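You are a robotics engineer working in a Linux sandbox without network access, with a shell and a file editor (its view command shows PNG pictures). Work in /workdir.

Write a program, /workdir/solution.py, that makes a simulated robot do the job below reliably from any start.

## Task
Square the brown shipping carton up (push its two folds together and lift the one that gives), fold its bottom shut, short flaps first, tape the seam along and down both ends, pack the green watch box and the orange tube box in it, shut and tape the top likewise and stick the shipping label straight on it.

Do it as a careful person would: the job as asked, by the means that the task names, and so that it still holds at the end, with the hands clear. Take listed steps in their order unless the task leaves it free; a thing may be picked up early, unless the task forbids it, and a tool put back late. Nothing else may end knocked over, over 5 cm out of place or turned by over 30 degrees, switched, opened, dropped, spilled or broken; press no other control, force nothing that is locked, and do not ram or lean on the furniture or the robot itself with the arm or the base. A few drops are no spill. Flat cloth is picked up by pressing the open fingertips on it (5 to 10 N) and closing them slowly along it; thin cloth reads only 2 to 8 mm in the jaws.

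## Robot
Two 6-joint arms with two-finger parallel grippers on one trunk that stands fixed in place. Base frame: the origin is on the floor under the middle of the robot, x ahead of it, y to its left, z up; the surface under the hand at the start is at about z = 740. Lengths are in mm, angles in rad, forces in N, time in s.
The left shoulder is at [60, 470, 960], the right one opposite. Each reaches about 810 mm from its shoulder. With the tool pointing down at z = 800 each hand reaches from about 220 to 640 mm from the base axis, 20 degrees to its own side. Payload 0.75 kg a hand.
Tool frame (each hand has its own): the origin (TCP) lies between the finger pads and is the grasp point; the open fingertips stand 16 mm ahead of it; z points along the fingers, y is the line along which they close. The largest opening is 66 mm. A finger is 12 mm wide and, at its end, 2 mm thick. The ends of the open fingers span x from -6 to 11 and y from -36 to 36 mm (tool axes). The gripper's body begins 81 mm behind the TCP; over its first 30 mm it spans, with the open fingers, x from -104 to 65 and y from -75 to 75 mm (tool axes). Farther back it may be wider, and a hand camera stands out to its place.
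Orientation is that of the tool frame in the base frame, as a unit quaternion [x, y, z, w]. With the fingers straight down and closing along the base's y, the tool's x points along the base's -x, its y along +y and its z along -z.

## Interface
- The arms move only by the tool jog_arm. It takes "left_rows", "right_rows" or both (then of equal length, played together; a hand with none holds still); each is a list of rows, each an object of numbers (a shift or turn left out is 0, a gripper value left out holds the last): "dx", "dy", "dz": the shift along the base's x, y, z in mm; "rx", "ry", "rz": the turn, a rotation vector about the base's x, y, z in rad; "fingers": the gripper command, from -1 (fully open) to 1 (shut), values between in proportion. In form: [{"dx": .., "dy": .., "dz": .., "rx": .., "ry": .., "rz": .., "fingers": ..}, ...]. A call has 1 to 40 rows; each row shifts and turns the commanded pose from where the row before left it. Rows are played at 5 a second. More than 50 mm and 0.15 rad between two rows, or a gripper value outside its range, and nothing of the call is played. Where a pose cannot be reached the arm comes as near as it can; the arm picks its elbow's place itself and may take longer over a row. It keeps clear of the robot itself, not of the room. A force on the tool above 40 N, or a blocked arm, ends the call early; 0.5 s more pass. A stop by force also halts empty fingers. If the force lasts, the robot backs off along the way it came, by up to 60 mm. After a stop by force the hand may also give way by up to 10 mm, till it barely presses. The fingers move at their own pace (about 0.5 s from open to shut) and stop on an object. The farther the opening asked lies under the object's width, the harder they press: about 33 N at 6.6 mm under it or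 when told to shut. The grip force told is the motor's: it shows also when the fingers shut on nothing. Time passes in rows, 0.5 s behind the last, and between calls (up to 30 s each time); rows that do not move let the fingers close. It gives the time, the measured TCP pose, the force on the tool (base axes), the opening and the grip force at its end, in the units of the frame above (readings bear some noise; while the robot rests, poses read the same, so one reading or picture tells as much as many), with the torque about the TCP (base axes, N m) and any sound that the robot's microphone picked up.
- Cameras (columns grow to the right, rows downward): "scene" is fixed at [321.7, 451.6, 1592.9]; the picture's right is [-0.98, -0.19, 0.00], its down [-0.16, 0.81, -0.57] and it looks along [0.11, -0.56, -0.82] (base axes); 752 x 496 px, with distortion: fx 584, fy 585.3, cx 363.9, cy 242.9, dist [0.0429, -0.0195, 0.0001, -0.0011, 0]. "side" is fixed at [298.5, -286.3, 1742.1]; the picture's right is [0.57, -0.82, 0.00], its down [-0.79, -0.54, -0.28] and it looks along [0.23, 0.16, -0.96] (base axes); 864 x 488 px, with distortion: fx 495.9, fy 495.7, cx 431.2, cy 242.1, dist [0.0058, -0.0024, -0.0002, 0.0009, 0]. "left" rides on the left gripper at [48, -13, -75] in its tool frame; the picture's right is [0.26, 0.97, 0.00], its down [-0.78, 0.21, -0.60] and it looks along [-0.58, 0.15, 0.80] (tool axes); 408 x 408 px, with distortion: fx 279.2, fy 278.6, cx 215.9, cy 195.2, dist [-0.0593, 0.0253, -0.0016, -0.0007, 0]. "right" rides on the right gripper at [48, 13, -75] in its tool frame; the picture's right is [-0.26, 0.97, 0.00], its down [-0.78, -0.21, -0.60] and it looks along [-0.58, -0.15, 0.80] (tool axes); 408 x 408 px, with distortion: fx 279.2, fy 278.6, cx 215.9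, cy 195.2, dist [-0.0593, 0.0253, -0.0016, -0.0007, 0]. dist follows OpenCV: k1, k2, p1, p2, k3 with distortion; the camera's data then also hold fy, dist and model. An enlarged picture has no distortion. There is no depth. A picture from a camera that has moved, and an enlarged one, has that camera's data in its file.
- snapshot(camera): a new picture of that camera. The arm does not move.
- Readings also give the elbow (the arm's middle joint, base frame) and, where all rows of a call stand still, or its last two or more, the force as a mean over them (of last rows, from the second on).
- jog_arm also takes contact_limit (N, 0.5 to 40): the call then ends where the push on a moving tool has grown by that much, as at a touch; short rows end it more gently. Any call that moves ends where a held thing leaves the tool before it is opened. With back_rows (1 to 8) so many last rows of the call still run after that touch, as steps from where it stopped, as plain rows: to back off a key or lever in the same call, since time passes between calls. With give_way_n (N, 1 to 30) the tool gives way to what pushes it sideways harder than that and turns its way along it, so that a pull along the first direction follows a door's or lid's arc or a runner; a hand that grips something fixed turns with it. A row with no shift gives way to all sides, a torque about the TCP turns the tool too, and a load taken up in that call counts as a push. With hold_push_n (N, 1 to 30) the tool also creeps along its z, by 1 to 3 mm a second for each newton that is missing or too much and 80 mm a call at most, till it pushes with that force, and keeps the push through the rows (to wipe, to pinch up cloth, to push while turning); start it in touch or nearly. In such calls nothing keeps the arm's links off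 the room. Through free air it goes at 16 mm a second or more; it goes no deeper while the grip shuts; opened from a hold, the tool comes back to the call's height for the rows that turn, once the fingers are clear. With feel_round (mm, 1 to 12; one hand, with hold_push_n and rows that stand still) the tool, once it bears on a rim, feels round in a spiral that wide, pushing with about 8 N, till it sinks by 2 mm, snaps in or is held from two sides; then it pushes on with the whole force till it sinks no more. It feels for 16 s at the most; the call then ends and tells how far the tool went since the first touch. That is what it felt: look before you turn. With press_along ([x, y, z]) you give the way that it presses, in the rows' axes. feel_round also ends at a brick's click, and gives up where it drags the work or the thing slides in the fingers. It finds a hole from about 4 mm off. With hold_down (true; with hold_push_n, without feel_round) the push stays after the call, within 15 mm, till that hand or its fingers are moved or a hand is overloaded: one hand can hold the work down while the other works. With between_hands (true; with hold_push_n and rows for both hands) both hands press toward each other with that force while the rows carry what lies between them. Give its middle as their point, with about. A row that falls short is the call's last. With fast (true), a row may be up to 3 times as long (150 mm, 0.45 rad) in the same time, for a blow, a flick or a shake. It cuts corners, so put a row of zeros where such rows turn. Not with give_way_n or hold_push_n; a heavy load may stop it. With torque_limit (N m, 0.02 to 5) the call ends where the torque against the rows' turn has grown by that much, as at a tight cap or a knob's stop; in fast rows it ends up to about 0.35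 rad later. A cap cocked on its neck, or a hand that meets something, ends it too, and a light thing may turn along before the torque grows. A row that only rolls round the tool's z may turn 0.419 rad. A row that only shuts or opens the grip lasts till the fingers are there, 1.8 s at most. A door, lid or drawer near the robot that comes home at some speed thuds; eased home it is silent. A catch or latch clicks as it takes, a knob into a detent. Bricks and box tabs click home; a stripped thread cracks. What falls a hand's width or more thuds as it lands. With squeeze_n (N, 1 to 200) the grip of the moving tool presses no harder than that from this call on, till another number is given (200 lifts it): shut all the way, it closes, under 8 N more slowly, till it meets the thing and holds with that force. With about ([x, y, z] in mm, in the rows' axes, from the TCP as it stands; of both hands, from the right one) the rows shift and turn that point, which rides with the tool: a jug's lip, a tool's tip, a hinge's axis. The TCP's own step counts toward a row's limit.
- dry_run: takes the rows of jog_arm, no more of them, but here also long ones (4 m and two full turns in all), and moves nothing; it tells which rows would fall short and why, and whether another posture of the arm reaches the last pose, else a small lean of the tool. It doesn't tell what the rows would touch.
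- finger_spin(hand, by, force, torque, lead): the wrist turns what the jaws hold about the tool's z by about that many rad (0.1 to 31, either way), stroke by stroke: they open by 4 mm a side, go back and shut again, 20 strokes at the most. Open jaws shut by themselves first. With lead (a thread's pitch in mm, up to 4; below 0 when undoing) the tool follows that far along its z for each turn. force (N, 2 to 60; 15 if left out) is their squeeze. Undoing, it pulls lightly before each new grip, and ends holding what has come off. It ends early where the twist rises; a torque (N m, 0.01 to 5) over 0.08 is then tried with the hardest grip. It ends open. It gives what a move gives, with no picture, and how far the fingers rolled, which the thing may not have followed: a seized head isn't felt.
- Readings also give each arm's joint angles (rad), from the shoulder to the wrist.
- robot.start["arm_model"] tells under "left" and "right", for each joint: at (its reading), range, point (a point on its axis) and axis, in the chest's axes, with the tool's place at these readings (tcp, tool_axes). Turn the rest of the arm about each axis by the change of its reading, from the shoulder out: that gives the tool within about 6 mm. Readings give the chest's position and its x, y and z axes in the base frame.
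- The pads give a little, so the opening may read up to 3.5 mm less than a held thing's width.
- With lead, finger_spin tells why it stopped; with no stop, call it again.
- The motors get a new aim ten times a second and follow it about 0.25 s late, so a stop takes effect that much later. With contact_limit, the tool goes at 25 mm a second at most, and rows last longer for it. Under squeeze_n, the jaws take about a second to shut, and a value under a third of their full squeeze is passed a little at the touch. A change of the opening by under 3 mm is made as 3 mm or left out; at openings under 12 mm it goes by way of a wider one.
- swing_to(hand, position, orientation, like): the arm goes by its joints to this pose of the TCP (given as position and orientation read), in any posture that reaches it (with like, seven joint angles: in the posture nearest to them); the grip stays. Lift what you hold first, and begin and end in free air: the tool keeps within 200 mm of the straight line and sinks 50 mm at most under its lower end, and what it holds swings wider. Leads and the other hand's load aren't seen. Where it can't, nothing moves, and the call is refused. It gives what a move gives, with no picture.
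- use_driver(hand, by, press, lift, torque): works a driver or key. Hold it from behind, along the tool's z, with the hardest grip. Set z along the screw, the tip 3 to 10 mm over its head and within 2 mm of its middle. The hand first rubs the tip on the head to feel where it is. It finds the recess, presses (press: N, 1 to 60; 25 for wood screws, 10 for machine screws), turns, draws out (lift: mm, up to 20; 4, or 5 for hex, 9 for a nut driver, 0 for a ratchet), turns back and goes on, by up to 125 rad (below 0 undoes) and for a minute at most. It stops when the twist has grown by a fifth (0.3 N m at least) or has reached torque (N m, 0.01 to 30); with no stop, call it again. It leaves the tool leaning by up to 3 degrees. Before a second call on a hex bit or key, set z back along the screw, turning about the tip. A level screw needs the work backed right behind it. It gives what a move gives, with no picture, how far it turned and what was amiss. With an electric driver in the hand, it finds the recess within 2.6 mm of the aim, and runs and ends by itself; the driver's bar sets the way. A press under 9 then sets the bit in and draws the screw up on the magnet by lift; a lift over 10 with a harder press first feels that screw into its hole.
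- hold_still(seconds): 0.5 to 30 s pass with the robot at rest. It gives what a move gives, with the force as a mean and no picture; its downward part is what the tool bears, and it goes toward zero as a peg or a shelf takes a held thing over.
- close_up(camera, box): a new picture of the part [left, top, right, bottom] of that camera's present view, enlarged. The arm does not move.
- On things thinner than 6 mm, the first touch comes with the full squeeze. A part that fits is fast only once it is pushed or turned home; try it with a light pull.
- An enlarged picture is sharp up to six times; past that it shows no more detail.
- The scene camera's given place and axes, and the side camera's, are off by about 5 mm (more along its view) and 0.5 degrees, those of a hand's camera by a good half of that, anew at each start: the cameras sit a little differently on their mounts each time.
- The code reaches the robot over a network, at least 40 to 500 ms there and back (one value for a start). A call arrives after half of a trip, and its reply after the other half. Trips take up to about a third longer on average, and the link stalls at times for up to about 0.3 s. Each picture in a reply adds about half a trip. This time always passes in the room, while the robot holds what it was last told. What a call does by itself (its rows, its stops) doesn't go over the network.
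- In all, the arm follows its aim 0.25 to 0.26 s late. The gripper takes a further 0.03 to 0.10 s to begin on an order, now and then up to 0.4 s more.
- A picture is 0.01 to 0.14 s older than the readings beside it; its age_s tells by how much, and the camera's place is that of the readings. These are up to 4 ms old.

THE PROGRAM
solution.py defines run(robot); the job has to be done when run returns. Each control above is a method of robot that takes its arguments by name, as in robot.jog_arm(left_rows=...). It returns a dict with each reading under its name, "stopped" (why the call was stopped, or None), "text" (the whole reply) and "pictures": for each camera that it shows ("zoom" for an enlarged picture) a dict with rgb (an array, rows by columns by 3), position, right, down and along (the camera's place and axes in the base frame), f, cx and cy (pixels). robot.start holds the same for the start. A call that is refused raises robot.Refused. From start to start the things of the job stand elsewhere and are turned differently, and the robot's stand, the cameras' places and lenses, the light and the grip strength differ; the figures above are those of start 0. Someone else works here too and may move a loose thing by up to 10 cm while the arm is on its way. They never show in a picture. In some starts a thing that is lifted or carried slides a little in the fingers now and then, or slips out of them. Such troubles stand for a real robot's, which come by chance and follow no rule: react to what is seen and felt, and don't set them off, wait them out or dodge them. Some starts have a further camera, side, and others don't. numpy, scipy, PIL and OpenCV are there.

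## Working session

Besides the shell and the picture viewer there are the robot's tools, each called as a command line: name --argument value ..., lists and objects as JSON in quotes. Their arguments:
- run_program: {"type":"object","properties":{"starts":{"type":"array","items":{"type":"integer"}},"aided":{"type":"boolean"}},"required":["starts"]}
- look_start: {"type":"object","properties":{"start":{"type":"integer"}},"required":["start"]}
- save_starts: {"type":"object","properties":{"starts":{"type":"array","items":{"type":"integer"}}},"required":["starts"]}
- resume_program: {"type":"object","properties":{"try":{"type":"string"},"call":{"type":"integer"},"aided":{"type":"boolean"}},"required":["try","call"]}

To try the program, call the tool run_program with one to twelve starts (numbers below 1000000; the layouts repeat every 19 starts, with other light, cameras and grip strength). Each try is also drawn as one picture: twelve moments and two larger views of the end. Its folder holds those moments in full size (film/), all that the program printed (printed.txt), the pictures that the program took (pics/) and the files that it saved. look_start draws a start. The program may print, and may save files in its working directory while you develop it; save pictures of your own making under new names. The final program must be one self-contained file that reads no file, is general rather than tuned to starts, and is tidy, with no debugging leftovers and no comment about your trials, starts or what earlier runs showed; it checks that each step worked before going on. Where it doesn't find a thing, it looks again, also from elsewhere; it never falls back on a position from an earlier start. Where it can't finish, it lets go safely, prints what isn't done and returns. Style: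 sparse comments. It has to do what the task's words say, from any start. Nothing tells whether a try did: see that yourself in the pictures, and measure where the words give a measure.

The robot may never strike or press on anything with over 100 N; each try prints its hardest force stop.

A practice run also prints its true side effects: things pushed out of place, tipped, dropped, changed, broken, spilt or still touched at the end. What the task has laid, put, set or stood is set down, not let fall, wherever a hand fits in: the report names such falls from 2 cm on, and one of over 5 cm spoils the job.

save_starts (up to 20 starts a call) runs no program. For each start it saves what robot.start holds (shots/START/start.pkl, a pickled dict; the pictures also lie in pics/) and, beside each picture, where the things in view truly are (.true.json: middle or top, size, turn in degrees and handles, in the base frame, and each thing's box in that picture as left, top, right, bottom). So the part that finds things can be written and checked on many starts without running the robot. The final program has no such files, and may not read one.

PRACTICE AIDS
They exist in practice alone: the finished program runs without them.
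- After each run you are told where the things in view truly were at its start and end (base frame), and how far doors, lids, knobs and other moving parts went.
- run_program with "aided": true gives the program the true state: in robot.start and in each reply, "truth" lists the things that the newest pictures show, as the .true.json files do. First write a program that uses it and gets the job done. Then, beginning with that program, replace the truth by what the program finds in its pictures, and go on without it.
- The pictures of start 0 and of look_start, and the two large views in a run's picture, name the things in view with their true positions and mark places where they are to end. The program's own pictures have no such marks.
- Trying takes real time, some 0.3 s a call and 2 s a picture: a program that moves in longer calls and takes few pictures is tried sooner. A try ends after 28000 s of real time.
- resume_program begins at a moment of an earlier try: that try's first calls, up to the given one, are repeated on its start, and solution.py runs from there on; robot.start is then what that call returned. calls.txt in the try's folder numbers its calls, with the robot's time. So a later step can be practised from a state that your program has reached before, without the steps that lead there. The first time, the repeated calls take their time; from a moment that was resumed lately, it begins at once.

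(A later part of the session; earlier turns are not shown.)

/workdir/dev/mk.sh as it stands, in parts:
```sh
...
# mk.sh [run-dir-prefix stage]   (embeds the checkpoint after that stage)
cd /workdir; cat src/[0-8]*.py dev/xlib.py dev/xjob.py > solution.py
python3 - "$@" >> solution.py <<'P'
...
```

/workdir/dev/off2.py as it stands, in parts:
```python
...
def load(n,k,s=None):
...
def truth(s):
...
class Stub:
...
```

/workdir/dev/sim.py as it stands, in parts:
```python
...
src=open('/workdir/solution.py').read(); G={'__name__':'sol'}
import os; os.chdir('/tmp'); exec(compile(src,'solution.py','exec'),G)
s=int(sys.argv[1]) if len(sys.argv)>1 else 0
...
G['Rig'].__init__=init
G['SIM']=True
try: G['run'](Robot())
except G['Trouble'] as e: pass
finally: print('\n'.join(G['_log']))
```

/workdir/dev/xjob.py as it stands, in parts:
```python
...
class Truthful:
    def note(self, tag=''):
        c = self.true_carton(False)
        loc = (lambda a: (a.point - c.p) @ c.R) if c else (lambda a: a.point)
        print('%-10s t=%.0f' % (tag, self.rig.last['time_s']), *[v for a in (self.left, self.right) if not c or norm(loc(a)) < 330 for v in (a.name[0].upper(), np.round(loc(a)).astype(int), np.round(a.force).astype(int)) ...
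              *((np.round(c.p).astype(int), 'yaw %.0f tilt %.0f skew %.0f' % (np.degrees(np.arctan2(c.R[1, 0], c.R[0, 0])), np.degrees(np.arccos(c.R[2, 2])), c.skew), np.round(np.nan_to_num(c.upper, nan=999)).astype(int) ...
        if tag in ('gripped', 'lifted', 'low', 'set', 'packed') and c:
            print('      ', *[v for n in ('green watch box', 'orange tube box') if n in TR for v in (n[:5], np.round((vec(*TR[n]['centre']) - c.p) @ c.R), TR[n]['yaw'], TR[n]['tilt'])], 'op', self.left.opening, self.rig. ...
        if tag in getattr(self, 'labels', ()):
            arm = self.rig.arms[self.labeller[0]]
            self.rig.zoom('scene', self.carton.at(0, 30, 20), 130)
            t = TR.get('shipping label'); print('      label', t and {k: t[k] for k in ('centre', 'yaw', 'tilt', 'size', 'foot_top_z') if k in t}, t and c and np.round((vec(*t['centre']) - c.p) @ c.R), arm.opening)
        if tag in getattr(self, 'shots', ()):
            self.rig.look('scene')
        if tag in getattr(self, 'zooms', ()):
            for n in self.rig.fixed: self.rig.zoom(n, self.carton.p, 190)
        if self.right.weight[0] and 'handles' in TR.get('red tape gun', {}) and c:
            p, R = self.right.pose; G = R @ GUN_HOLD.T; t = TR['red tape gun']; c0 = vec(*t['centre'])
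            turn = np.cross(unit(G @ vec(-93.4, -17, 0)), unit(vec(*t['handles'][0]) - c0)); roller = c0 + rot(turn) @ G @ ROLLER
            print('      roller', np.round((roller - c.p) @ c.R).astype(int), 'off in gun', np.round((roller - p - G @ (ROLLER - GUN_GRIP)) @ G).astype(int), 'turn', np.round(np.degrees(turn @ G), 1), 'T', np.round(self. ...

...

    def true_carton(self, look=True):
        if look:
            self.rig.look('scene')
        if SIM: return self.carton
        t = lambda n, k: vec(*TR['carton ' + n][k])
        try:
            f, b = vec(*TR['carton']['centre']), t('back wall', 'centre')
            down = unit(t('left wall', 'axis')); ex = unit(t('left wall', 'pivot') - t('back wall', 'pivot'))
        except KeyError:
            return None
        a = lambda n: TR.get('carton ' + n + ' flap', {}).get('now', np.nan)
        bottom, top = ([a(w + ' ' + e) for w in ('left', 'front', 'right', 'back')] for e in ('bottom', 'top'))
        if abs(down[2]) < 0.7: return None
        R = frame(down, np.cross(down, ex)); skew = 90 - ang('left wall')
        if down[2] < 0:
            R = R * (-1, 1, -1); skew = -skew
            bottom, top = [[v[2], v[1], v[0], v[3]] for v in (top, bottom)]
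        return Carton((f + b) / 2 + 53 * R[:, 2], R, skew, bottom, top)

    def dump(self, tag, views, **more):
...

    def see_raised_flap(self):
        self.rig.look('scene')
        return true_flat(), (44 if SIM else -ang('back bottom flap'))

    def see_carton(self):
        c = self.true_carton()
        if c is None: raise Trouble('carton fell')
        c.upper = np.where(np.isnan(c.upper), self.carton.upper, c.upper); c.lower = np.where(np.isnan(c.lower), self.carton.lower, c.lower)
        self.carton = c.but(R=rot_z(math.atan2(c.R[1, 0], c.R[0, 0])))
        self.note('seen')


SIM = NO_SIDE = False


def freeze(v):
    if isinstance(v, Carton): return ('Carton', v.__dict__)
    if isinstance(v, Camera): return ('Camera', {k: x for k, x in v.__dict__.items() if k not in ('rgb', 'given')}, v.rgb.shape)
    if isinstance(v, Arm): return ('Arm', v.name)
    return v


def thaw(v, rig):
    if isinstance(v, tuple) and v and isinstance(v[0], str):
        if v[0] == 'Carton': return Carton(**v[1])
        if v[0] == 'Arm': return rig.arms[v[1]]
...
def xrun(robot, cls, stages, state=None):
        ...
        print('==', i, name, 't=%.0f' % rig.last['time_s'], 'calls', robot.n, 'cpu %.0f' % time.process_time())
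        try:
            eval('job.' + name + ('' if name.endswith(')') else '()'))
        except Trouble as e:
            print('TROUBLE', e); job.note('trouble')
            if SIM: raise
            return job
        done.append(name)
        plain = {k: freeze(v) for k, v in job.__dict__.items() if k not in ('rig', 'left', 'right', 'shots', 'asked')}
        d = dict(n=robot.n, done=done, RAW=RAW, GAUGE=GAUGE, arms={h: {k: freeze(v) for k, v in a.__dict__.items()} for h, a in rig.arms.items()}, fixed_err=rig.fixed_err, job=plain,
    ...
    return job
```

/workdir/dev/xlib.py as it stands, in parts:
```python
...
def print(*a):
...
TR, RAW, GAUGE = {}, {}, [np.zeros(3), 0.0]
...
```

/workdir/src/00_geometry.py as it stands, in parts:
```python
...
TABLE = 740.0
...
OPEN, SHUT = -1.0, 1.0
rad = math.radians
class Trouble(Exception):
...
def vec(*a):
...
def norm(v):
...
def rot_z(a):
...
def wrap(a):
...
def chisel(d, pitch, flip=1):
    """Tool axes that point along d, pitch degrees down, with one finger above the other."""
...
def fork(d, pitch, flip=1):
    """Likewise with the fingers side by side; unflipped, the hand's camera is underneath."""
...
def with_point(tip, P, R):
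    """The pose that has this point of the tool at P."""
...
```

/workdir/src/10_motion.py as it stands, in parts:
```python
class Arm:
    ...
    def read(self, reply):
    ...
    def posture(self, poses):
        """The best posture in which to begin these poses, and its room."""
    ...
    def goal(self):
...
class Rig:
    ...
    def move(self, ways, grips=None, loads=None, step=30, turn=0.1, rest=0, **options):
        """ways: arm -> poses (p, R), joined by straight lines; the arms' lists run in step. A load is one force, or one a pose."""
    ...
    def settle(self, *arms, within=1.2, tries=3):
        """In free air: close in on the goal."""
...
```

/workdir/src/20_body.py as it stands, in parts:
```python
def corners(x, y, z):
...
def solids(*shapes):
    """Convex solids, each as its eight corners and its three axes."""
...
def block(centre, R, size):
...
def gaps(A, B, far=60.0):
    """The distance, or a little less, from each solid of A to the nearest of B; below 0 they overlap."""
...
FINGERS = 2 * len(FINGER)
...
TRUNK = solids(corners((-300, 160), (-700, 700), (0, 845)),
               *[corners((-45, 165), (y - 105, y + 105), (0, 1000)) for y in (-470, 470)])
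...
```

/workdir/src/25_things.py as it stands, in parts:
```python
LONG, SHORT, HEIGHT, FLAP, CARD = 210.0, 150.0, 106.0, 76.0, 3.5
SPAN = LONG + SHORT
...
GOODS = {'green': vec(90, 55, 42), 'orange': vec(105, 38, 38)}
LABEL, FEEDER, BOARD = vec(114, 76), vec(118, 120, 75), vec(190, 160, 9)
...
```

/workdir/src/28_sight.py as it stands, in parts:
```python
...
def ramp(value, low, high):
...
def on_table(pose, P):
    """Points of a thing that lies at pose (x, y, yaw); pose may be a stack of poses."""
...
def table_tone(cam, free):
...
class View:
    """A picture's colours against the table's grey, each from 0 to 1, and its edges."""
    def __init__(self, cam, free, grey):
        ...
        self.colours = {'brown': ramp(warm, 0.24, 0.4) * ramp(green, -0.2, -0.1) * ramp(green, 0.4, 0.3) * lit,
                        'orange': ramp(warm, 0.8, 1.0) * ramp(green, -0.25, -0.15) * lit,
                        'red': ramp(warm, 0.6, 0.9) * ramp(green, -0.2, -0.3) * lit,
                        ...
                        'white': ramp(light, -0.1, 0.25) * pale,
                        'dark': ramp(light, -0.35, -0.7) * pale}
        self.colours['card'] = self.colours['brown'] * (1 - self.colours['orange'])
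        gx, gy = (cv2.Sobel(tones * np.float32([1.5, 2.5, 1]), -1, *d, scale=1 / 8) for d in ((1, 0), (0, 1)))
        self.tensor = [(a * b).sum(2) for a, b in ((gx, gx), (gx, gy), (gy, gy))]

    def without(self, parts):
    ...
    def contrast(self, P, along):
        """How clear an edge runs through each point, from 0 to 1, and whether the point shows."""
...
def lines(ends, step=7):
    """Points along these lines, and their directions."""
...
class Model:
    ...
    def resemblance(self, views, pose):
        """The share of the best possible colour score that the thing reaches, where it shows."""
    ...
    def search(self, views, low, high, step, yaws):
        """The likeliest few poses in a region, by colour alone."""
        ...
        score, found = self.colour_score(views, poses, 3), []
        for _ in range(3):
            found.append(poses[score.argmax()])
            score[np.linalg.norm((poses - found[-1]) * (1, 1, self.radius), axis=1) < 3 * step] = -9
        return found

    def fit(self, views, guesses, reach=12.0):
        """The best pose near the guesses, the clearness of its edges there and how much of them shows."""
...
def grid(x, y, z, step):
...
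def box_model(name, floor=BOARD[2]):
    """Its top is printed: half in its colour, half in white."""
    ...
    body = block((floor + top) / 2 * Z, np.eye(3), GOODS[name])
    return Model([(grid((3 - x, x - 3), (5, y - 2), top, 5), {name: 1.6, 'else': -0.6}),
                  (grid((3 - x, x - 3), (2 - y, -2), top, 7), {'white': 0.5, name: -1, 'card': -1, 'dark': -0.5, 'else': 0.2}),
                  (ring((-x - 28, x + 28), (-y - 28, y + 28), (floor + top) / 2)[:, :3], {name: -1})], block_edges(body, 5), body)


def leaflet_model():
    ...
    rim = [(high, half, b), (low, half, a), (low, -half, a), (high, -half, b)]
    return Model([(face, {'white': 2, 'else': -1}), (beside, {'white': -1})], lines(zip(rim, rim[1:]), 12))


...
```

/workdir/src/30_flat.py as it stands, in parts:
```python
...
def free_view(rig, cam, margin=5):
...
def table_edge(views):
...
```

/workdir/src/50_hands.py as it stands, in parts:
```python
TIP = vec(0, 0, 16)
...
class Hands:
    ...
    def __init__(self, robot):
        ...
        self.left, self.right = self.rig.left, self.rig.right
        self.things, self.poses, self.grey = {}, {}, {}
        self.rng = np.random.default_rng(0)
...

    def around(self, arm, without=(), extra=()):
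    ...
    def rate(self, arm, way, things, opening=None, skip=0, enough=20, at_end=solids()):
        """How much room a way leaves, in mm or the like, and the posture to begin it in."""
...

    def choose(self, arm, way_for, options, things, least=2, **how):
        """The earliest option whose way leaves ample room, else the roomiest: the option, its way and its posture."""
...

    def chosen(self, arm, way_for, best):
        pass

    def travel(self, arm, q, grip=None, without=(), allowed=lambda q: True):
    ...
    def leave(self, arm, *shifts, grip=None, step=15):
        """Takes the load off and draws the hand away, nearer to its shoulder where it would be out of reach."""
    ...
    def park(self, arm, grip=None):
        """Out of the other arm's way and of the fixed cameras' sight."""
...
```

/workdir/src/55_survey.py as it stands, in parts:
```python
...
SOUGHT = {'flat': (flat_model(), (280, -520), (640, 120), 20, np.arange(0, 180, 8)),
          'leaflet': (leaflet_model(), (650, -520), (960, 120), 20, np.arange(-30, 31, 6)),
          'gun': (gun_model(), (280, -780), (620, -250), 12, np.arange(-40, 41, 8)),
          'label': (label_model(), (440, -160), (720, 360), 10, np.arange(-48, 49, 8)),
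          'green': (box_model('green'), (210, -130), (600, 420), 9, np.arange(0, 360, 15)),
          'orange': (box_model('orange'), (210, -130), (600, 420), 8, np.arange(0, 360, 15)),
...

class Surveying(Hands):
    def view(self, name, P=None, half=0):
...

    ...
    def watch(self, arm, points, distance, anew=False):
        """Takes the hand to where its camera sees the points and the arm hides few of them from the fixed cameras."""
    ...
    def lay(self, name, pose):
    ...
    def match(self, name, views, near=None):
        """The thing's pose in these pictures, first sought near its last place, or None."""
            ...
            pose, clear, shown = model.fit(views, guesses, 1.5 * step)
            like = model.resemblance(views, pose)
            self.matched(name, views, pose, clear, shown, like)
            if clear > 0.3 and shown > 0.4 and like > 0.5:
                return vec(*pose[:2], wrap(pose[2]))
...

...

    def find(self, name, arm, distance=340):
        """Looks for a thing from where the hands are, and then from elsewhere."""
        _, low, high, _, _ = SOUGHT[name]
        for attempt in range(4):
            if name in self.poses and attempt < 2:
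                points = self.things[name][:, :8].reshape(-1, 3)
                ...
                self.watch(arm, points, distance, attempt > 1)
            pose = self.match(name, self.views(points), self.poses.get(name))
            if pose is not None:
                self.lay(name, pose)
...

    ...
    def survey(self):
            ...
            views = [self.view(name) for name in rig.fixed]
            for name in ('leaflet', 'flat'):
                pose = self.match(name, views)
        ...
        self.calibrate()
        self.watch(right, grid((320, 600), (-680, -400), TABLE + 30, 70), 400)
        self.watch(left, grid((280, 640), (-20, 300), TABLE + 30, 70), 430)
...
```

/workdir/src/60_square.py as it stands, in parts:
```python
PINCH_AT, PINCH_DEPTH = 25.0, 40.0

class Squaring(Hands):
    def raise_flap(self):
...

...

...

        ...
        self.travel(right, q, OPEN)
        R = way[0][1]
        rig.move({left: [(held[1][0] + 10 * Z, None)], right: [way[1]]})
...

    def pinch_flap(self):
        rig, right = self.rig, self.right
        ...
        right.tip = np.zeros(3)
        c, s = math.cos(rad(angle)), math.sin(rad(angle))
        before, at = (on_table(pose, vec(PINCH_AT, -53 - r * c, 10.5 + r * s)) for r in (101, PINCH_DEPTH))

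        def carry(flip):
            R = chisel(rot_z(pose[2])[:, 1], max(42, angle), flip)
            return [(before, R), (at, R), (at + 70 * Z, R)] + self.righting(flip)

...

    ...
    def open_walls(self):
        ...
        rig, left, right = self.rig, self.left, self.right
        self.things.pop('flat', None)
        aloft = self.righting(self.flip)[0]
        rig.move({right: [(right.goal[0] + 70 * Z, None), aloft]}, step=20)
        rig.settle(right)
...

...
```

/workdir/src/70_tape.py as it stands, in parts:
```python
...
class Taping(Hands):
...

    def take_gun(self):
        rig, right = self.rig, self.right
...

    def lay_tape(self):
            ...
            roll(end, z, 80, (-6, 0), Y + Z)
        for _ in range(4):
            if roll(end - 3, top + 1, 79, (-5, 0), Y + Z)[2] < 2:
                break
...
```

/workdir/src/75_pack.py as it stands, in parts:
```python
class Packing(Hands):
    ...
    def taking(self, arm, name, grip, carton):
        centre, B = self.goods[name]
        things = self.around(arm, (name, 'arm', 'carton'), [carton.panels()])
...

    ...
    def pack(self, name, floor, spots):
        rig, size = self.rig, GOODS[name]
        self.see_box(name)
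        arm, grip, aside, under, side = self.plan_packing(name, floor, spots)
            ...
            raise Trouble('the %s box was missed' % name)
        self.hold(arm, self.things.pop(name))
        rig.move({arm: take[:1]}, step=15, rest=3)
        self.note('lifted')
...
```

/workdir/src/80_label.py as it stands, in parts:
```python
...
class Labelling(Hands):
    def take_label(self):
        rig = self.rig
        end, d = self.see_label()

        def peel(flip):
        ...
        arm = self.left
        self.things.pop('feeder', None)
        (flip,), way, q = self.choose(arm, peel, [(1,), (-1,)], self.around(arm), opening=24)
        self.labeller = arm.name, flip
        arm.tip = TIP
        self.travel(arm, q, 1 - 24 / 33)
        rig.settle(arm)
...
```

View /workdir/v/a.png

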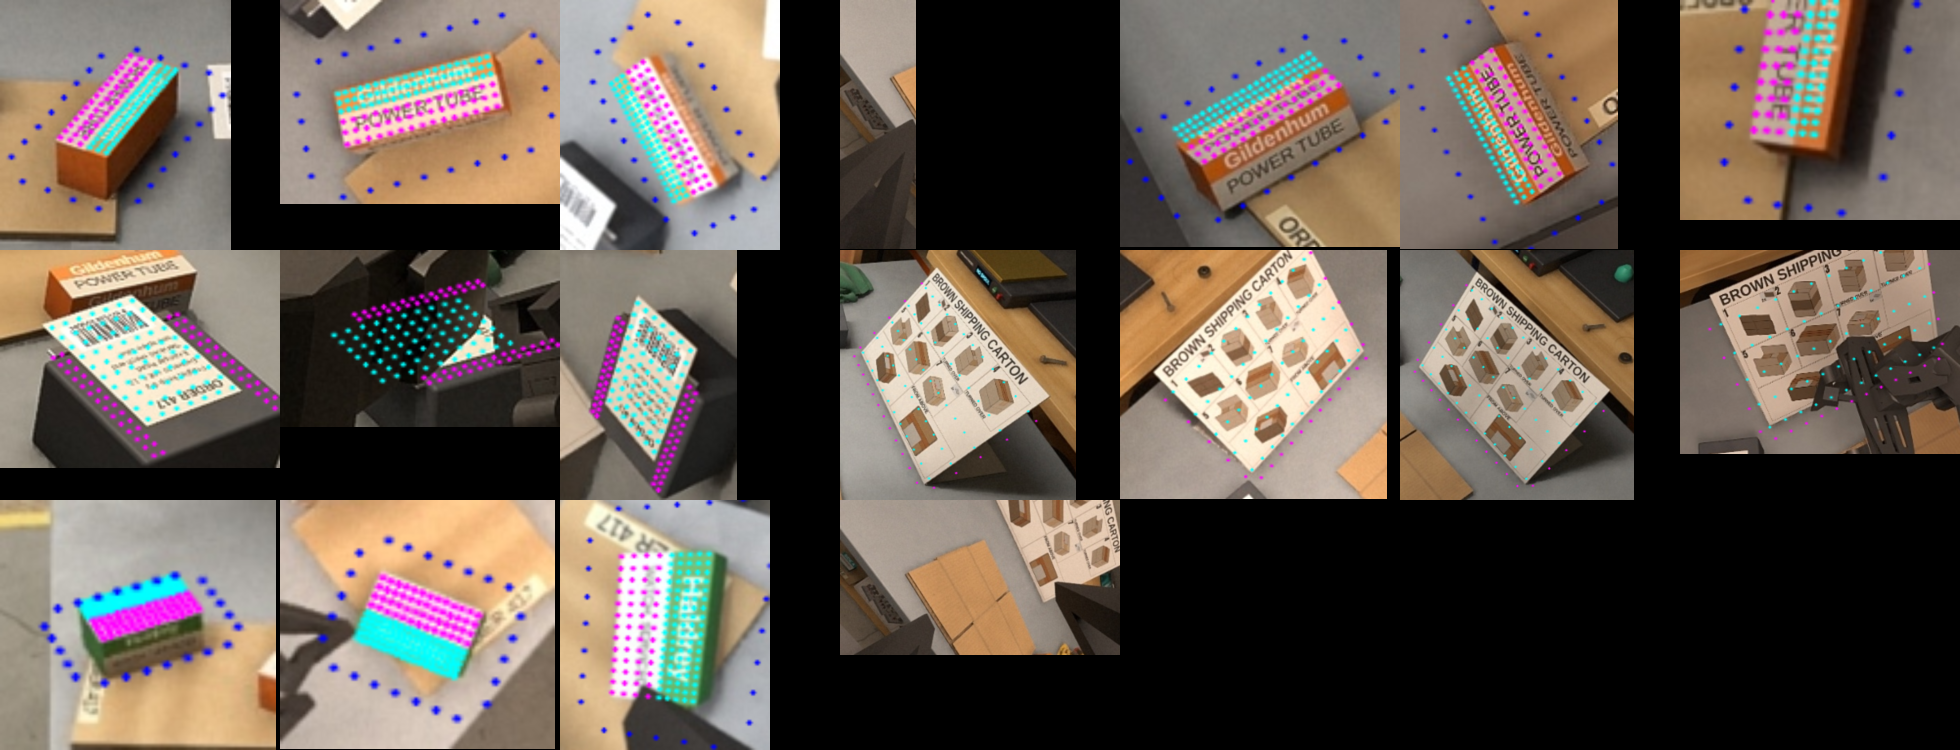

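```bash
cd /workdir; python3 - <<'E'
p='src/28_sight.py'; s=open(p).read()
s=s.replace("'dark': ramp(light, -0.35, -0.7) * pale}","'dark': ramp(light, -0.15, -0.45) * pale}")
s=s.replace('''        gx, gy =''','''        for name in GOODS:  # white letters break these colours up
            self.colours[name] = cv2.morphologyEx(self.colours[name], cv2.MORPH_CLOSE, np.ones((9, 9)))
        gx, gy =''')
s=s.replace("'orange': ramp(warm, 0.8, 1.0)","'orange': ramp(warm, 0.72, 0.95)")
s=s.replace("{name: 1.6, 'else': -0.6}","{name: 1.9, 'else': -0.4}").replace("{'white': 0.5, name: -1, 'card': -1, 'dark': -0.5, 'else': 0.2}","{'white': 0.4, name: -0.4, 'brown': -0.5, 'dark': -0.3, 'else': 0.1}")
s=s.replace("(face, {'white': 2, 'else': -1})","(face, {'white': 2, 'card': 0.8, 'else': -0.8})")
s=s.replace("        for _ in range(3):\n            found.append","        for _ in range(4):\n            found.append")
open(p,'w').write(s)
E
cat > dev/vis2.py <<'E'
exec(open('/workdir/dev/off2.py').read())
import time
NAMES = {'green': 'green watch box', 'orange': 'orange tube box', 'gun': 'red tape gun', 'label': 'shipping label', 'board': 'order board', 'leaflet': 'carton leaflet'}
class J(Surveying):
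    def matched(self,name,views,pose,clear,shown,like): self.last=pose,clear,shown,like
for s in map(int,sys.argv[1:]):
    T=truth(s%19+19); T.update(truth(s%19)); j=J(Stub(s)); cam=j.rig.fixed['scene']; free=free_view(j.rig,cam); V=[View(cam,free,table_tone(cam,free))]; out=[]; t0=time.time()
    for n in ('flat','leaflet','gun','label','green','orange','board'):
        p=j.match(n,V); q,c,sh,l=j.last; t=T.get(NAMES.get(n))
        if p is not None: j.lay(n,p)
        out.append('%s%s%4s c%.2f s%.1f l%4.1f|'%(n[:2],'+' if p is not None else '-','?' if not t else '%.0f'%norm(q[:2]-t['centre'][:2]),c,sh,l))
    print('%2d'%s,*out,'%.0fs'%(time.time()-t0),flush=True)
E
sed -i 's/if clear > 0.3 and shown > 0.4 and like > 0.5:/if clear > 0.3 and shown > 0.4 and like > 0.3:/' src/55_survey.py; sed -i "s/for name in ('leaflet', 'flat'):/for name in ('flat', 'leaflet'):/" src/55_survey.py
(python3 dev/vis2.py $(seq 0 2 37) > /tmp/o1 & python3 dev/vis2.py $(seq 1 2 37) > /tmp/o2; wait); sort -n /tmp/o1 /tmp/o2
```

```text
 0 fl+   ? c0.61 s0.6 l 1.0| le+   ? c0.44 s0.9 l 0.6| gu+   ? c0.61 s0.7 l 0.9| la+   4 c0.65 s1.0 l 1.0| gr+   1 c0.66 s1.0 l 1.0| or+   1 c0.61 s1.0 l 0.7| bo+   2 c0.59 s0.7 l 0.9| 1s
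 1 fl+   ? c0.57 s0.7 l 0.9| le+   ? c0.56 s0.7 l 0.6| gu+  12 c0.64 s0.9 l 1.0| la+  10 c0.69 s0.6 l 0.9| gr- 250 c-0.03 s1.0 l 0.6| or-   7 c0.64 s0.4 l 0.9| bo-  47 c0.49 s0.1 l-0.4| 1s
 2 fl+   ? c0.61 s1.0 l 0.9| le+   ? c0.48 s1.0 l 0.5| gu+   ? c0.69 s0.4 l 0.6| la+   5 c0.66 s1.0 l 0.9| gr- 265 c-0.04 s0.9 l 0.5| or+   4 c0.62 s1.0 l 0.4| bo-   9 c0.68 s0.3 l 1.0| 1s
 3 fl+   ? c0.62 s1.0 l 1.0| le+   ? c0.49 s1.0 l 0.5| gu-   ? c0.69 s0.4 l 1.0| la+  12 c0.64 s1.0 l 0.9| gr+  35 c0.33 s0.7 l 0.7| or+  16 c0.48 s1.0 l 0.5| bo-  12 c0.66 s0.3 l 0.9| 1s
 4 fl+   ? c0.68 s0.7 l 1.0| le+   ? c0.38 s0.9 l 0.6| gu+   4 c0.71 s0.6 l 1.0| la-  38 c0.09 s0.4 l 0.5| gr- 294 c0.07 s1.0 l 0.6| or-  11 c0.43 s1.0 l 0.3| bo+   5 c0.55 s0.4 l 0.8| 1s
 5 fl+   ? c0.62 s0.9 l 1.0| le+   ? c0.45 s1.0 l 0.6| gu+   ? c0.70 s0.6 l 1.0| la+  26 c0.66 s0.9 l 0.9| gr- 184 c-0.13 s0.2 l 0.7| or- 316 c-0.08 s0.2 l 0.7| bo- 311 c0.11 s0.0 l 0.0| 1s
 6 fl+   ? c0.59 s0.9 l 0.9| le+   ? c0.46 s1.0 l 0.6| gu-   ? c0.00 s0.0 l 0.0| la+  12 c0.63 s1.0 l 0.9| gr+   8 c0.59 s1.0 l 0.9| or+   7 c0.60 s1.0 l 0.7| bo+   8 c0.58 s0.6 l 0.8| 1s
 7 fl+   ? c0.59 s1.0 l 1.0| le-   ? c0.17 s0.9 l 0.1| gu+  14 c0.62 s1.0 l 1.0| la+  25 c0.69 s1.0 l 0.7| gr+  36 c0.60 s1.0 l 0.7| or-  41 c0.25 s0.6 l 0.5| bo+  29 c0.50 s0.8 l 0.5| 1s
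 8 fl+   ? c0.66 s1.0 l 1.0| le+  14 c0.54 s1.0 l 0.4| gu+  15 c0.61 s1.0 l 1.0| la+   4 c0.70 s1.0 l 0.9| gr+   3 c0.62 s1.0 l 1.0| or-  43 c0.03 s1.0 l 0.2| bo+   5 c0.52 s0.8 l 0.7| 2s
 9 fl+   ? c0.67 s1.0 l 1.0| le+   ? c0.51 s1.0 l 0.5| gu-   ? c0.62 s0.3 l 0.4| la+   6 c0.66 s1.0 l 0.9| gr+   8 c0.65 s0.9 l 0.9| or-  31 c0.36 s1.0 l 0.2| bo+   9 c0.64 s0.6 l 0.5| 1s
10 fl+   ? c0.64 s1.0 l 1.0| le+   ? c0.39 s1.0 l 0.6| gu+   ? c0.67 s1.0 l 1.0| la+  20 c0.69 s0.7 l 0.8| gr- 313 c-0.14 s0.2 l 0.9| or- 237 c-0.14 s0.2 l 0.9| bo-  48 c0.62 s0.1 l 0.6| 1s
11 fl+   ? c0.67 s0.7 l 1.0| le+   ? c0.53 s1.0 l 0.6| gu+   ? c0.68 s0.6 l 1.0| la+   9 c0.56 s0.4 l 0.6| gr-  77 c-0.06 s0.3 l 0.7| or- 172 c0.06 s0.3 l 0.7| bo- 265 c0.00 s0.0 l 0.0| 1s
12 fl+   ? c0.59 s1.0 l 1.0| le+   ? c0.47 s1.0 l 0.5| gu-   ? c0.70 s0.2 l 0.6| la+  24 c0.60 s1.0 l 0.9| gr+  17 c0.61 s1.0 l 0.6| or+  47 c0.35 s1.0 l 0.4| bo+  15 c0.58 s0.6 l 0.7| 2s
13 fl+   ? c0.64 s1.0 l 1.0| le+   ? c0.50 s1.0 l 0.6| gu-   ? c0.62 s0.4 l 1.0| la+   7 c0.65 s1.0 l 0.9| gr-  14 c0.21 s0.6 l 0.9| or-   7 c0.51 s1.0 l 0.3| bo+   8 c0.46 s0.9 l 0.5| 1s
14 fl+   ? c0.63 s1.0 l 1.0| le+   ? c0.49 s1.0 l 0.5| gu+   ? c0.70 s0.8 l 1.0| la-  11 c0.71 s0.3 l 1.0| gr- 263 c-0.10 s0.3 l 0.6| or-  47 c0.14 s0.3 l 0.7| bo-   7 c0.72 s0.1 l 0.5| 1s
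15 fl+   ? c0.67 s1.0 l 1.0| le+   ? c0.54 s1.0 l 0.5| gu+   ? c0.71 s0.5 l 1.0| la-   2 c0.70 s0.4 l 1.0| gr- 326 c-0.13 s0.4 l 0.6| or- 334 c-0.03 s0.6 l 0.6| bo-  58 c0.74 s0.2 l 0.9| 1s
16 fl-   ? c0.65 s0.4 l 1.0| le+   ? c0.59 s0.5 l 0.8| gu+   2 c0.66 s0.9 l 1.0| la-  44 c0.17 s0.7 l 0.7| gr+   7 c0.64 s1.0 l 0.9| or+   8 c0.63 s1.0 l 0.4| bo+   6 c0.64 s0.8 l 0.8| 1s
17 fl+   ? c0.58 s1.0 l 1.0| le+   ? c0.43 s1.0 l 0.5| gu+   ? c0.68 s0.7 l 1.0| la+  17 c0.69 s1.0 l 1.0| gr- 307 c0.05 s0.2 l 0.8| or+   7 c0.60 s0.9 l 0.4| bo-  11 c0.72 s0.1 l 1.0| 1s
18 fl+   ? c0.67 s0.8 l 1.0| le+   ? c0.53 s1.0 l 0.6| gu+   ? c0.70 s0.7 l 1.0| la-  34 c0.59 s0.1 l 0.4| gr+  12 c0.58 s1.0 l 1.0| or+  18 c0.35 s0.9 l 0.7| bo-  70 c0.61 s0.2 l 0.8| 1s
19 fl+   ? c0.64 s1.0 l 1.0| le+   ? c0.51 s1.0 l 0.5| gu+   ? c0.72 s0.7 l 1.0| la+   7 c0.71 s0.7 l 1.0| gr-  44 c0.22 s0.7 l 0.7| or- 318 c0.27 s0.5 l 0.6| bo-  76 c0.63 s0.1 l 0.6| 2s
20 fl+   ? c0.52 s1.0 l 1.0| le+   ? c0.34 s1.0 l 0.6| gu+   7 c0.70 s0.5 l 1.0| la+  20 c0.66 s1.0 l 0.9| gr+  16 c0.66 s1.0 l 0.9| or-  13 c0.13 s0.9 l 0.7| bo-  15 c0.60 s0.4 l 0.8| 1s
21 fl+   ? c0.64 s1.0 l 0.9| le+   ? c0.52 s1.0 l 0.6| gu+   ? c0.66 s0.5 l 0.9| la+  11 c0.67 s1.0 l 0.9| gr- 286 c0.07 s0.8 l 0.5| or+  13 c0.63 s1.0 l 0.5| bo+  18 c0.67 s0.5 l 0.8| 2s
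22 fl+   ? c0.65 s1.0 l 1.0| le+   ? c0.49 s1.0 l 0.5| gu+   ? c0.71 s0.4 l 1.0| la-  97 c0.21 s0.4 l 0.4| gr-  54 c0.27 s1.0 l 0.6| or+  16 c0.53 s1.0 l 0.4| bo+  16 c0.55 s0.7 l 0.6| 2s
23 fl+   ? c0.64 s0.8 l 1.0| le+   ? c0.58 s0.5 l 0.6| gu- 192 c0.08 s0.4 l 0.9| la- 247 c0.00 s0.0 l 1.0| gr- 319 c0.29 s0.5 l 0.5| or+  18 c0.35 s0.8 l 0.5| bo+  14 c0.58 s0.5 l 0.6| 2s
24 fl+   ? c0.63 s0.9 l 1.0| le+   ? c0.52 s1.0 l 0.6| gu+   ? c0.72 s0.6 l 1.0| la+  17 c0.66 s1.0 l 0.9| gr-  19 c0.14 s0.6 l 0.9| or-  60 c0.03 s1.0 l 0.4| bo+  13 c0.55 s0.5 l 0.4| 1s
25 fl+   ? c0.67 s1.0 l 0.9| le+   ? c0.52 s1.0 l 0.5| gu-   ? c0.64 s0.1 l 1.0| la+  17 c0.70 s1.0 l 1.0| gr- 289 c0.08 s0.4 l 0.6| or-  17 c0.61 s1.0 l 0.3| bo+  23 c0.51 s0.5 l 0.3| 1s
26 fl+   ? c0.66 s0.7 l 1.0| le+   ? c0.51 s0.9 l 0.5| gu-  85 c0.49 s0.1 l 1.0| la+   9 c0.68 s1.0 l 0.9| gr+   7 c0.66 s1.0 l 1.0| or+   7 c0.64 s1.0 l 0.9| bo+   7 c0.60 s0.6 l 0.9| 2s
27 fl+   ? c0.64 s1.0 l 1.0| le+  19 c0.45 s1.0 l 0.5| gu-   8 c0.59 s0.2 l 1.0| la-  16 c0.70 s0.4 l 1.0| gr+   4 c0.31 s0.7 l 0.4| or- 148 c0.22 s0.4 l 0.9| bo-   9 c0.64 s0.3 l 0.8| 1s
28 fl+   ? c0.66 s1.0 l 1.0| le+   ? c0.50 s0.9 l 0.5| gu+   ? c0.67 s0.7 l 1.0| la-  82 c0.19 s0.1 l 0.9| gr+   5 c0.64 s0.7 l 1.0| or-  39 c0.22 s0.5 l 0.9| bo+   2 c0.64 s0.6 l 0.3| 1s
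29 fl+   ? c0.66 s1.0 l 0.8| le+   ? c0.50 s1.0 l 0.5| gu+   ? c0.61 s0.7 l 0.7| la+   8 c0.67 s1.0 l 0.9| gr+  13 c0.63 s1.0 l 0.9| or+  30 c0.45 s1.0 l 0.6| bo+   7 c0.61 s0.6 l 0.4| 2s
30 fl+   ? c0.65 s1.0 l 1.0| le+   ? c0.38 s0.9 l 0.5| gu+   ? c0.51 s1.0 l 1.0| la+   6 c0.60 s1.0 l 0.7| gr+   8 c0.64 s1.0 l 0.8| or+   8 c0.60 s0.9 l 0.5| bo+  12 c0.55 s0.6 l 0.7| 1s
31 fl+   ? c0.63 s1.0 l 1.0| le+   ? c0.52 s1.0 l 0.6| gu-   ? c0.71 s0.3 l 1.0| la+   6 c0.63 s1.0 l 0.9| gr+   5 c0.65 s1.0 l 0.9| or-  26 c0.28 s1.0 l 0.5| bo+   2 c0.50 s0.8 l 0.4| 2s
32 fl+   ? c0.63 s1.0 l 0.9| le+   ? c0.48 s1.0 l 0.5| gu+   ? c0.70 s0.4 l 1.0| la-  12 c0.67 s0.4 l 1.0| gr- 134 c0.03 s0.6 l 0.6| or+  14 c0.48 s0.8 l 0.5| bo-  32 c0.65 s0.2 l 0.7| 1s
33 fl+   ? c0.66 s1.0 l 1.0| le+   ? c0.50 s1.0 l 0.5| gu+   ? c0.69 s0.4 l 1.0| la+   4 c0.70 s0.7 l 1.0| gr- 294 c-0.00 s0.6 l 0.6| or- 214 c0.29 s0.5 l 0.4| bo-  18 c0.72 s0.1 l 0.6| 1s
34 fl+   ? c0.64 s1.0 l 1.0| le+   ? c0.46 s1.0 l 0.5| gu-   ? c0.19 s0.1 l 0.5| la+  10 c0.61 s1.0 l 0.9| gr+   9 c0.58 s1.0 l 0.7| or-   7 c0.58 s1.0 l 0.2| bo+  10 c0.60 s0.8 l 0.6| 1s
35 fl+   ? c0.60 s0.7 l 0.9| le+   ? c0.51 s0.6 l 0.3| gu-  39 c0.15 s0.4 l 1.0| la+  15 c0.61 s1.0 l 0.9| gr+  14 c0.63 s1.0 l 1.0| or+  12 c0.55 s1.0 l 0.4| bo+  11 c0.59 s0.6 l 0.8| 1s
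36 fl+   ? c0.52 s1.0 l 1.0| le+   ? c0.33 s1.0 l 0.5| gu+   ? c0.70 s0.4 l 0.6| la+  30 c0.62 s1.0 l 0.9| gr+  26 c0.59 s0.8 l 0.7| or+  24 c0.63 s1.0 l 0.5| bo+  27 c0.61 s0.4 l 0.6| 1s
37 fl+   ? c0.67 s1.0 l 1.0| le+   ? c0.53 s1.0 l 0.6| gu+   ? c0.71 s0.7 l 1.0| la-  20 c0.70 s0.3 l 1.0| gr- 285 c0.22 s0.4 l 0.6| or- 135 c0.19 s0.3 l 0.3| bo-  68 c0.69 s0.1 l-0.4| 1s
```

```bash
cd /workdir; python3 - <<'E'
p='src/50_hands.py'; s=open(p).read()
a=s.index("    def choose("); b=s.index("    def chosen(")
s=s[:a]+'''    def best(self, arm, way_for, options, things, **how):
        """The earliest option whose way leaves ample room, else the roomiest: the room, the option, its way and its posture."""
        best, top = None, -1e9
        for i, option in enumerate(options):
            way = way_for(*option)
            room, q = self.rate(arm, way, things, **how)
            score = room - 0.1 * i - 5 * (q[4] < 0) - 0.3 * abs(q - arm.goal_q).sum()
            if score > top:
                best, top = (room, option, way, q), score
            if top >= how.get('enough', 20) - 1 - 0.1 * i:
                break
        return best

    def choose(self, arm, way_for, options, things, least=2, **how):
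        best = self.best(arm, way_for, options, things, **how)
        self.chosen(arm, way_for, best)
        if best[0] < least:
            raise Trouble('the %s hand has no room' % arm.name)
        return best[1:]

'''+s[b:]
open(p,'w').write(s)

p='src/55_survey.py'; s=open(p).read()
s=s.replace("if clear > 0.3 and shown > 0.4 and like > 0.3:","if clear > (0.3 if name == 'leaflet' else 0.38) and shown > 0.4 and like > 0.15:")
s=s.replace('''            like = model.resemblance(views, pose)
''','''            if name in GOODS:  # it may rest on the board, on the table or on both
                fits = {floor: box_model(name, floor).fit(views, [pose], 8) for floor in (9, 4, 0)}
                self.floors[name] = max(fits, key=lambda floor: fits[floor][1] + 0.003 * floor)
                pose, clear, shown = fits[self.floors[name]]
            like = model.resemblance(views, pose)
''')
a=s.index("        self.watch(right, grid((320, 600)")
s=s[:a]+'''        seen = []
        for arm, names, region in ((right, ['gun'], grid((320, 600), (-680, -400), TABLE + 30, 70)),
                                   (left, ['label', 'green', 'orange', 'board'], grid((280, 640), (-20, 300), TABLE + 30, 70))):
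            self.watch(arm, region, 420)
            views = self.views(region)
            seen += views
            for name in names:
                pose = self.match(name, views)
                self.lay(name, self.find(name, arm, 1) if pose is None else pose)
        seen += [self.view(name) for name in rig.fixed]
        pose = self.match('leaflet', seen, self.poses.get('leaflet'))
        if pose is not None:
            self.lay('leaflet', pose)
        self.edge = table_edge([view.without(np.concatenate([self.things[name] for name in self.poses])) for view in seen])
        del self.things['unseen']
        self.park(left)
'''
s=s.replace("def find(self, name, arm, distance=340):","def find(self, name, arm, first=0, distance=340):").replace("        for attempt in range(4):\n            if name in self.poses","        for attempt in range(first, 5):\n            if name in self.poses")
s=s.replace('''            pose = self.match(name, self.views(points), self.poses.get(name))
''','''            self.seen = self.views(points)
            pose = self.match(name, self.seen, self.poses.get(name))
''')
open(p,'w').write(s)
p='src/50_hands.py'; s=open(p).read()
s=s.replace("self.things, self.poses, self.grey = {}, {}, {}","self.things, self.poses, self.floors, self.grey = {}, {}, {}, {}")
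open(p,'w').write(s)

p='src/60_square.py'; s=open(p).read()
a=s.index("class Squaring"); b=s.index("        R = way[0][1]")
s=s[:a]+'''def on_raised_flap(pose, x, r, angle):
    return on_table(pose, np.stack(np.broadcast_arrays(x, -53 - r * math.cos(rad(angle)), 10.5 + r * math.sin(rad(angle))), -1))


class Squaring(Surveying):
    def flat_gap(self, poses):
        things = np.concatenate([s for name, s in self.things.items() if name not in ('flat', 'table')] + [TRUNK])
        flats = np.concatenate([block(on_table(pose, 15 * Z), rot_z(pose[2]), (SPAN, 258, 30)) for pose in poses])
        return min(gaps(flats, things).min(), min(pose[0] for pose in poses) - self.edge - 90)

    def drag(self, goal):
        """Open fingertips carry the flat carton along; rubbing round in small circles lets it turn with them."""
        rig, right, pose = self.rig, self.right, self.poses['flat']
        turn, right.tip = wrap(goal[2] - pose[2]), TIP

        def path(via, end, turn, ts):
            return np.column_stack([np.interp(ts, (0, 0.25, 0.75, 1), c) for c in zip(pose[:2], via, via, end)] + [pose[2] + turn * ts])

        via = (pose + goal)[:2] / 2
        ts = np.linspace(0.12, 0.88, 4 + int(abs(turn) / 0.25))
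        via = via + max(grid((-90, 90), (-90, 90), 0, 15)[:, :2], key=lambda d: min(30, self.flat_gap(path(via + d, goal[:2], turn, ts))) - 0.1 * norm(d))
        end, turn = (goal[:2], 1.1 * turn) if abs(turn) < 1.1 else (via, math.copysign(1, turn))
        loops = math.ceil(abs(turn) / 0.3 - 0.2)
        ts = np.linspace(0, 1, 10 * loops + 11)
        circles = np.array([rot_z(2 * math.pi * (loops + 1) * t)[:, 0] for t in ts]) * np.interp(ts, (0, 0.15, 0.9, 1), (0, 22, 22, 0))[:, None] * (loops > 0)
        poses = path(via, end, turn, ts)

        def rub(x, heading):
            way = [with_point(TIP, on_table(p, vec(x, 0, 12)) + c, fork(rot_z(p[2] + rad(heading))[:, 0], 90)) for p, c in zip(poses, circles)]
            return [(way[0][0] + 70 * Z, way[0][1])] + way

        _, way, q = self.choose(right, rub, [(x, h) for x in (0, 40, -40) for h in (90, 0, 180, 270)], self.around(right, ('flat', 'table')), opening=66, enough=12)
        self.travel(right, q, OPEN)
        if norm((self.find('flat', right) - pose) * (1, 1, 200)) > 15 or abs(right.goal_q - q).max() > 0.01:
            return
        rig.move({right: [(way[1][0] + 8 * Z, None)]})
        rig.settle(right)
        rig.move({right: way[1:2]}, loads={right: -10 * Z}, rest=2)
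        rig.move({right: way[2:]}, step=16)
        rig.move({right: [(right.pose[0] + 5 * Z, None)]}, loads={right: 0 * Z}, step=2)
        self.leave(right, 80 * Z)
        self.lay('flat', poses[-1])
        self.find('flat', right, 1, 430)

    def raising(self, pose, pick):
        """The ways to hold the flat carton down, to lever its flap up and to pinch that."""
        left, right = self.left, self.right
        ex, ey = rot_z(pose[2])[:, :2].T

        def hold(x, pitch, turn):
            return [with_point(vec(6, 0, 16), on_table(pose, vec(x, -20, z)), fork(rot_z(turn) @ ex, pitch)) for z in (60, 10)]

        def lever(pitch):
            return [with_point(vec(0, -33, 16), on_table(pose, vec(48, y, z)), chisel(ey, pitch)) for y, z in ((-138, 60), (-138, 4.5), (-50, 75))]

        yield pick(right, lever, [(48,), (52,)], self.around(right, ('flat', 'table', 'arm')), opening=66, skip=FINGERS, enough=12)
        yield pick(left, hold, [(x, p, t) for x in (-95, -135) for t in (0.2, 0.4, 0, 0.55) for p in (46, 52)], self.around(left, ('flat', 'arm')), opening=66, skip=FINGERS, enough=12)

    def bring_flat(self):
        """Slides the flat carton to where both hands can work on it."""
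        def room(pose, need):
            least = self.flat_gap([pose]) + 5
            for plan in self.raising(pose, self.best) if least > need else ():
                least = min(least, plan[0])
                if least <= need:
                    break
            return least

        for _ in range(9):
            pose = self.poses['flat']
            if room(pose, 4) > 4:
                return
            places = corners(range(425, 501, 15), range(-320, -100, 15), np.radians([-105, -98, -91, -84]))
            best = 0, None
            for place in sorted(places, key=lambda p: norm(p[:2] - pose[:2]) + 100 * abs(wrap(p[2] - pose[2]))):
                least = 99
                for d in ((0, 0, 0), (-8, 0, 0.05), (8, -8, -0.05), (0, 8, 0.05)):
                    least = min(least, room(place + d, best[0] + 0.5)) if least > best[0] + 0.5 else 0
                best = max(best, (least, place), key=lambda b: b[0] - 0.5 * (b[1] is place))
                if best[0] > 7:
                    break
            self.planned(best)
            if best[1] is None:
                break
            self.drag(best[1])
        raise Trouble('the flat carton could not be brought within reach')

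    def planned(self, what):
        pass

    def raise_flap(self):
        """The left hand holds the flat carton down while the right levers the upper long flap up."""
        rig, left, right, pose = self.rig, self.left, self.right, self.poses['flat']
        ex, ey = rot_z(pose[2])[:, :2].T
        left.tip, right.tip = vec(6, 0, 16), vec(0, -33, 16)

        def W(*P):
            return on_table(pose, vec(*P))

        (_, way, q), (_, held, q_held) = self.raising(pose, self.choose)
        self.travel(right, q, OPEN)
        self.travel(left, q_held, OPEN)
'''+s[b:]
s=s.replace('''    def pinch_flap(self):''','''    def see_raised_flap(self):
        pose, scores = self.find('flat', self.right, 1, 400), {}
        for angle in range(10, 80, 2):
            rim = on_raised_flap(pose, np.array([-27, -27, 177, 177]), np.array([25, FLAP, FLAP, 25]), angle)
            E = lines(zip(rim, rim[1:]))
            scores[angle] = sum(((clear - 0.1) * free).mean() for clear, free in (view.contrast(E[:, :3], E[:, 3:]) for view in self.seen))
        return pose, max(scores, key=scores.get)

    def pinch_flap(self):''')
s=s.replace('''        c, s = math.cos(rad(angle)), math.sin(rad(angle))
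        before, at = (on_table(pose, vec(PINCH_AT, -53 - r * c, 10.5 + r * s)) for r in (101, PINCH_DEPTH))
''','''        before, at = (on_raised_flap(pose, PINCH_AT, r, angle) for r in (101, PINCH_DEPTH))
''')
s=s.replace("        self.things.pop('flat', None)\n","        self.things.pop('flat', None)\n        self.poses.pop('flat', None)\n")
s=s.replace("rig.move({right: [(right.goal[0] + 70 * Z, None), aloft]}, step=20)","rig.move({right: [(right.goal[0] + 130 * Z, None), aloft]}, step=20)").replace("(at + 70 * Z, R)] + self","(at + 130 * Z, R)] + self")
open(p,'w').write(s)
for f in ('65_shut','70_tape','75_pack','80_label'):
    p='src/%s.py'%f; s=open(p).read(); s=s.replace('(Hands):','(Surveying):'); open(p,'w').write(s)
p='src/70_tape.py'; s=open(p).read()
s=s.replace('''    def take_gun(self):''','''    def see_gun(self):
        pose = self.find('gun', self.right, 1, 380)
        self.gun = on_table(pose, 29 * Z), rot_z(pose[2])
        return self.gun

    def take_gun(self):''')
open(p,'w').write(s)
p='src/75_pack.py'; s=open(p).read()
s=s.replace("centre, B = self.goods[name]","centre, B = on_table(self.poses[name], (self.floors[name] + GOODS[name][2] / 2) * Z), rot_z(self.poses[name][2])")
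s=s.replace("self.see_box(name)","self.find(name, self.left, 1, 280)").replace("self.hold(arm, self.things.pop(name))","self.hold(arm, self.things.pop(name))\n        del self.poses[name]")
open(p,'w').write(s)
p='src/80_label.py'; s=open(p).read()
s=s.replace("        end, d = self.see_label()\n","        pose = self.find('label', self.left, 1, 300)\n        end, d = on_table(pose, vec(-LABEL[0] / 2, 0, FEEDER[2])), rot_z(pose[2])[:, 0]\n")
s=s.replace("        self.things.pop('feeder', None)\n","").replace("[(1,), (-1,)], self.around(arm), opening=24)","[(1,), (-1,)], self.around(arm, ('label',)), opening=24)").replace("self.travel(arm, q, 1 - 24 / 33)","self.travel(arm, q, 1 - 24 / 33)")
open(p,'w').write(s)

p='dev/xjob.py'; s=open(p).read()
a=s.index("    def see_raised_flap"); b=s.index("    def see_carton")
s=s[:a]+'''    def see_raised_flap(self):
        if SIM: return self.poses['flat'], 44
        pose, a = super().see_raised_flap()
        print('  flap', a, 'true', -TR.get('carton back bottom flap', {}).get('now', 0))
        self.dump('flap', self.seen, pose=pose)
        return pose, a

    def planned(self, what):
        print('  planned', what)

    def survey(self):
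        if not SIM:
            super().survey(); print('  edge', self.edge); return
        self.edge = LAYOUT['edge']; self.floors = dict(green=9, orange=9)
        self.things = {'table': solids(corners((180, 1100), (-900, 900), (300, TABLE)))}
        for n, p in LAYOUT['poses'].items(): self.lay(n, p)
        self.park(self.left); self.park(self.right)

    def find(self, name, arm, first=0, distance=340):
        if not SIM: return super().find(name, arm, first, distance)
        self.lay(name, self.poses[name])
        if first: self.watch(arm, self.things[name][:, :8].reshape(-1, 3), distance)
        return self.poses[name]

'''+s[b:]
s=s.replace("'shots', 'asked')}","'shots', 'asked', 'seen')}")
s=s.replace("        print('%-10s t=%.0f' % (tag","        if SIM: return\n        print('%-10s t=%.0f' % (tag").replace("        if SIM: return self.carton\n","").replace("    def true_carton(self, look=True):\n","    def true_carton(self, look=True):\n        if SIM: return self.carton\n")
open(p,'w').write(s)
p='dev/sim.py'; s=open(p).read()
s=s.replace("G['SIM']=True","G['SIM']=True; G['LAYOUT']=pickle.load(open('/workdir/v/layouts.pkl','rb'))[s%19]; G['ARGS']=sys.argv[2:]").replace("os.chdir('/tmp')","os.makedirs('/tmp/sim%d'%os.getpid()); os.chdir('/tmp/sim%d'%os.getpid())")
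s=s.replace("finally: print(","finally: os.system('rm -rf /tmp/sim%d'%os.getpid()); print(")
open(p,'w').write(s)
E
cat > /tmp/a.py <<'E'
exec(open('/workdir/dev/off2.py').read())
NAMES = {'green': 'green watch box', 'orange': 'orange tube box', 'gun': 'red tape gun', 'label': 'shipping label', 'board': 'order board', 'leaflet': 'carton leaflet'}
L={}
for s in range(19):
    T=truth(s+19); T.update(truth(s)); V=[]
    for k in (s,s+19):
        j=Surveying(Stub(k))
        for cam in j.rig.fixed.values():
            free=free_view(j.rig,cam); V.append(View(cam,free,table_tone(cam,free)))
    c=T['carton']; j.lay('flat',vec(*(vec(*c['centre'][:2])+75*rot_z(rad(c['yaw']))[:2,0]),rad(c['yaw'])))
    for n in NAMES:
        t=T.get(NAMES[n])
        if t: j.lay(n,vec(*t['centre'][:2],rad(t['yaw']+90*(n in('label','board','leaflet')))))
    for n in ('gun','leaflet'):
        if n not in j.poses:
            m,lo,hi,st,ya=SOUGHT[n]; j.lay(n,m.fit(V,m.search(V,lo,hi,st,np.radians(ya)),st*1.5)[0])
    e=table_edge([v.without(np.concatenate(list(j.things.values()))) for v in V])
    L[s]=dict(poses=j.poses,edge=e); print(s,e,*[(np.round(j.poses[n][:2]).astype(int).tolist(),round(np.degrees(j.poses[n][2]))) for n in ('gun','leaflet')])
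pickle.dump(L,open('/workdir/v/layouts.pkl','wb'))
E
python3 /tmp/a.py
```

```text
0 167.0 ([499, -509], 10) ([853, -162], 1)
1 186.0 ([381, -522], 3) ([784, -178], 0)
2 172.0 ([491, -484], 3) ([846, -134], 2)
3 175.0 ([484, -573], 10) ([830, -247], 1)
4 185.0 ([386, -651], 12) ([745, -345], 2)
5 231.0 ([422, -489], 11) ([816, -171], -8)
6 284.0 ([497, -458], 15) ([842, -121], 0)
7 238.0 ([435, -445], 17) ([803, -145], -5)
8 238.0 ([460, -629], 3) ([811, -279], 11)
9 238.0 ([454, -478], 3) ([822, -173], 5)
10 233.0 ([437, -414], 2) ([800, -72], 3)
11 197.0 ([379, -535], 4) ([743, -260], -3)
12 167.0 ([494, -501], 3) ([868, -170], 6)
13 173.0 ([456, -499], 18) ([814, -172], 3)
14 286.0 ([510, -544], 8) ([833, -209], 10)
15 286.0 ([468, -543], 10) ([862, -253], 10)
16 233.0 ([440, -417], 7) ([828, -80], -2)
17 281.0 ([476, -508], 12) ([856, -202], 13)
18 176.0 ([461, -507], 8) ([816, -152], 0)
```

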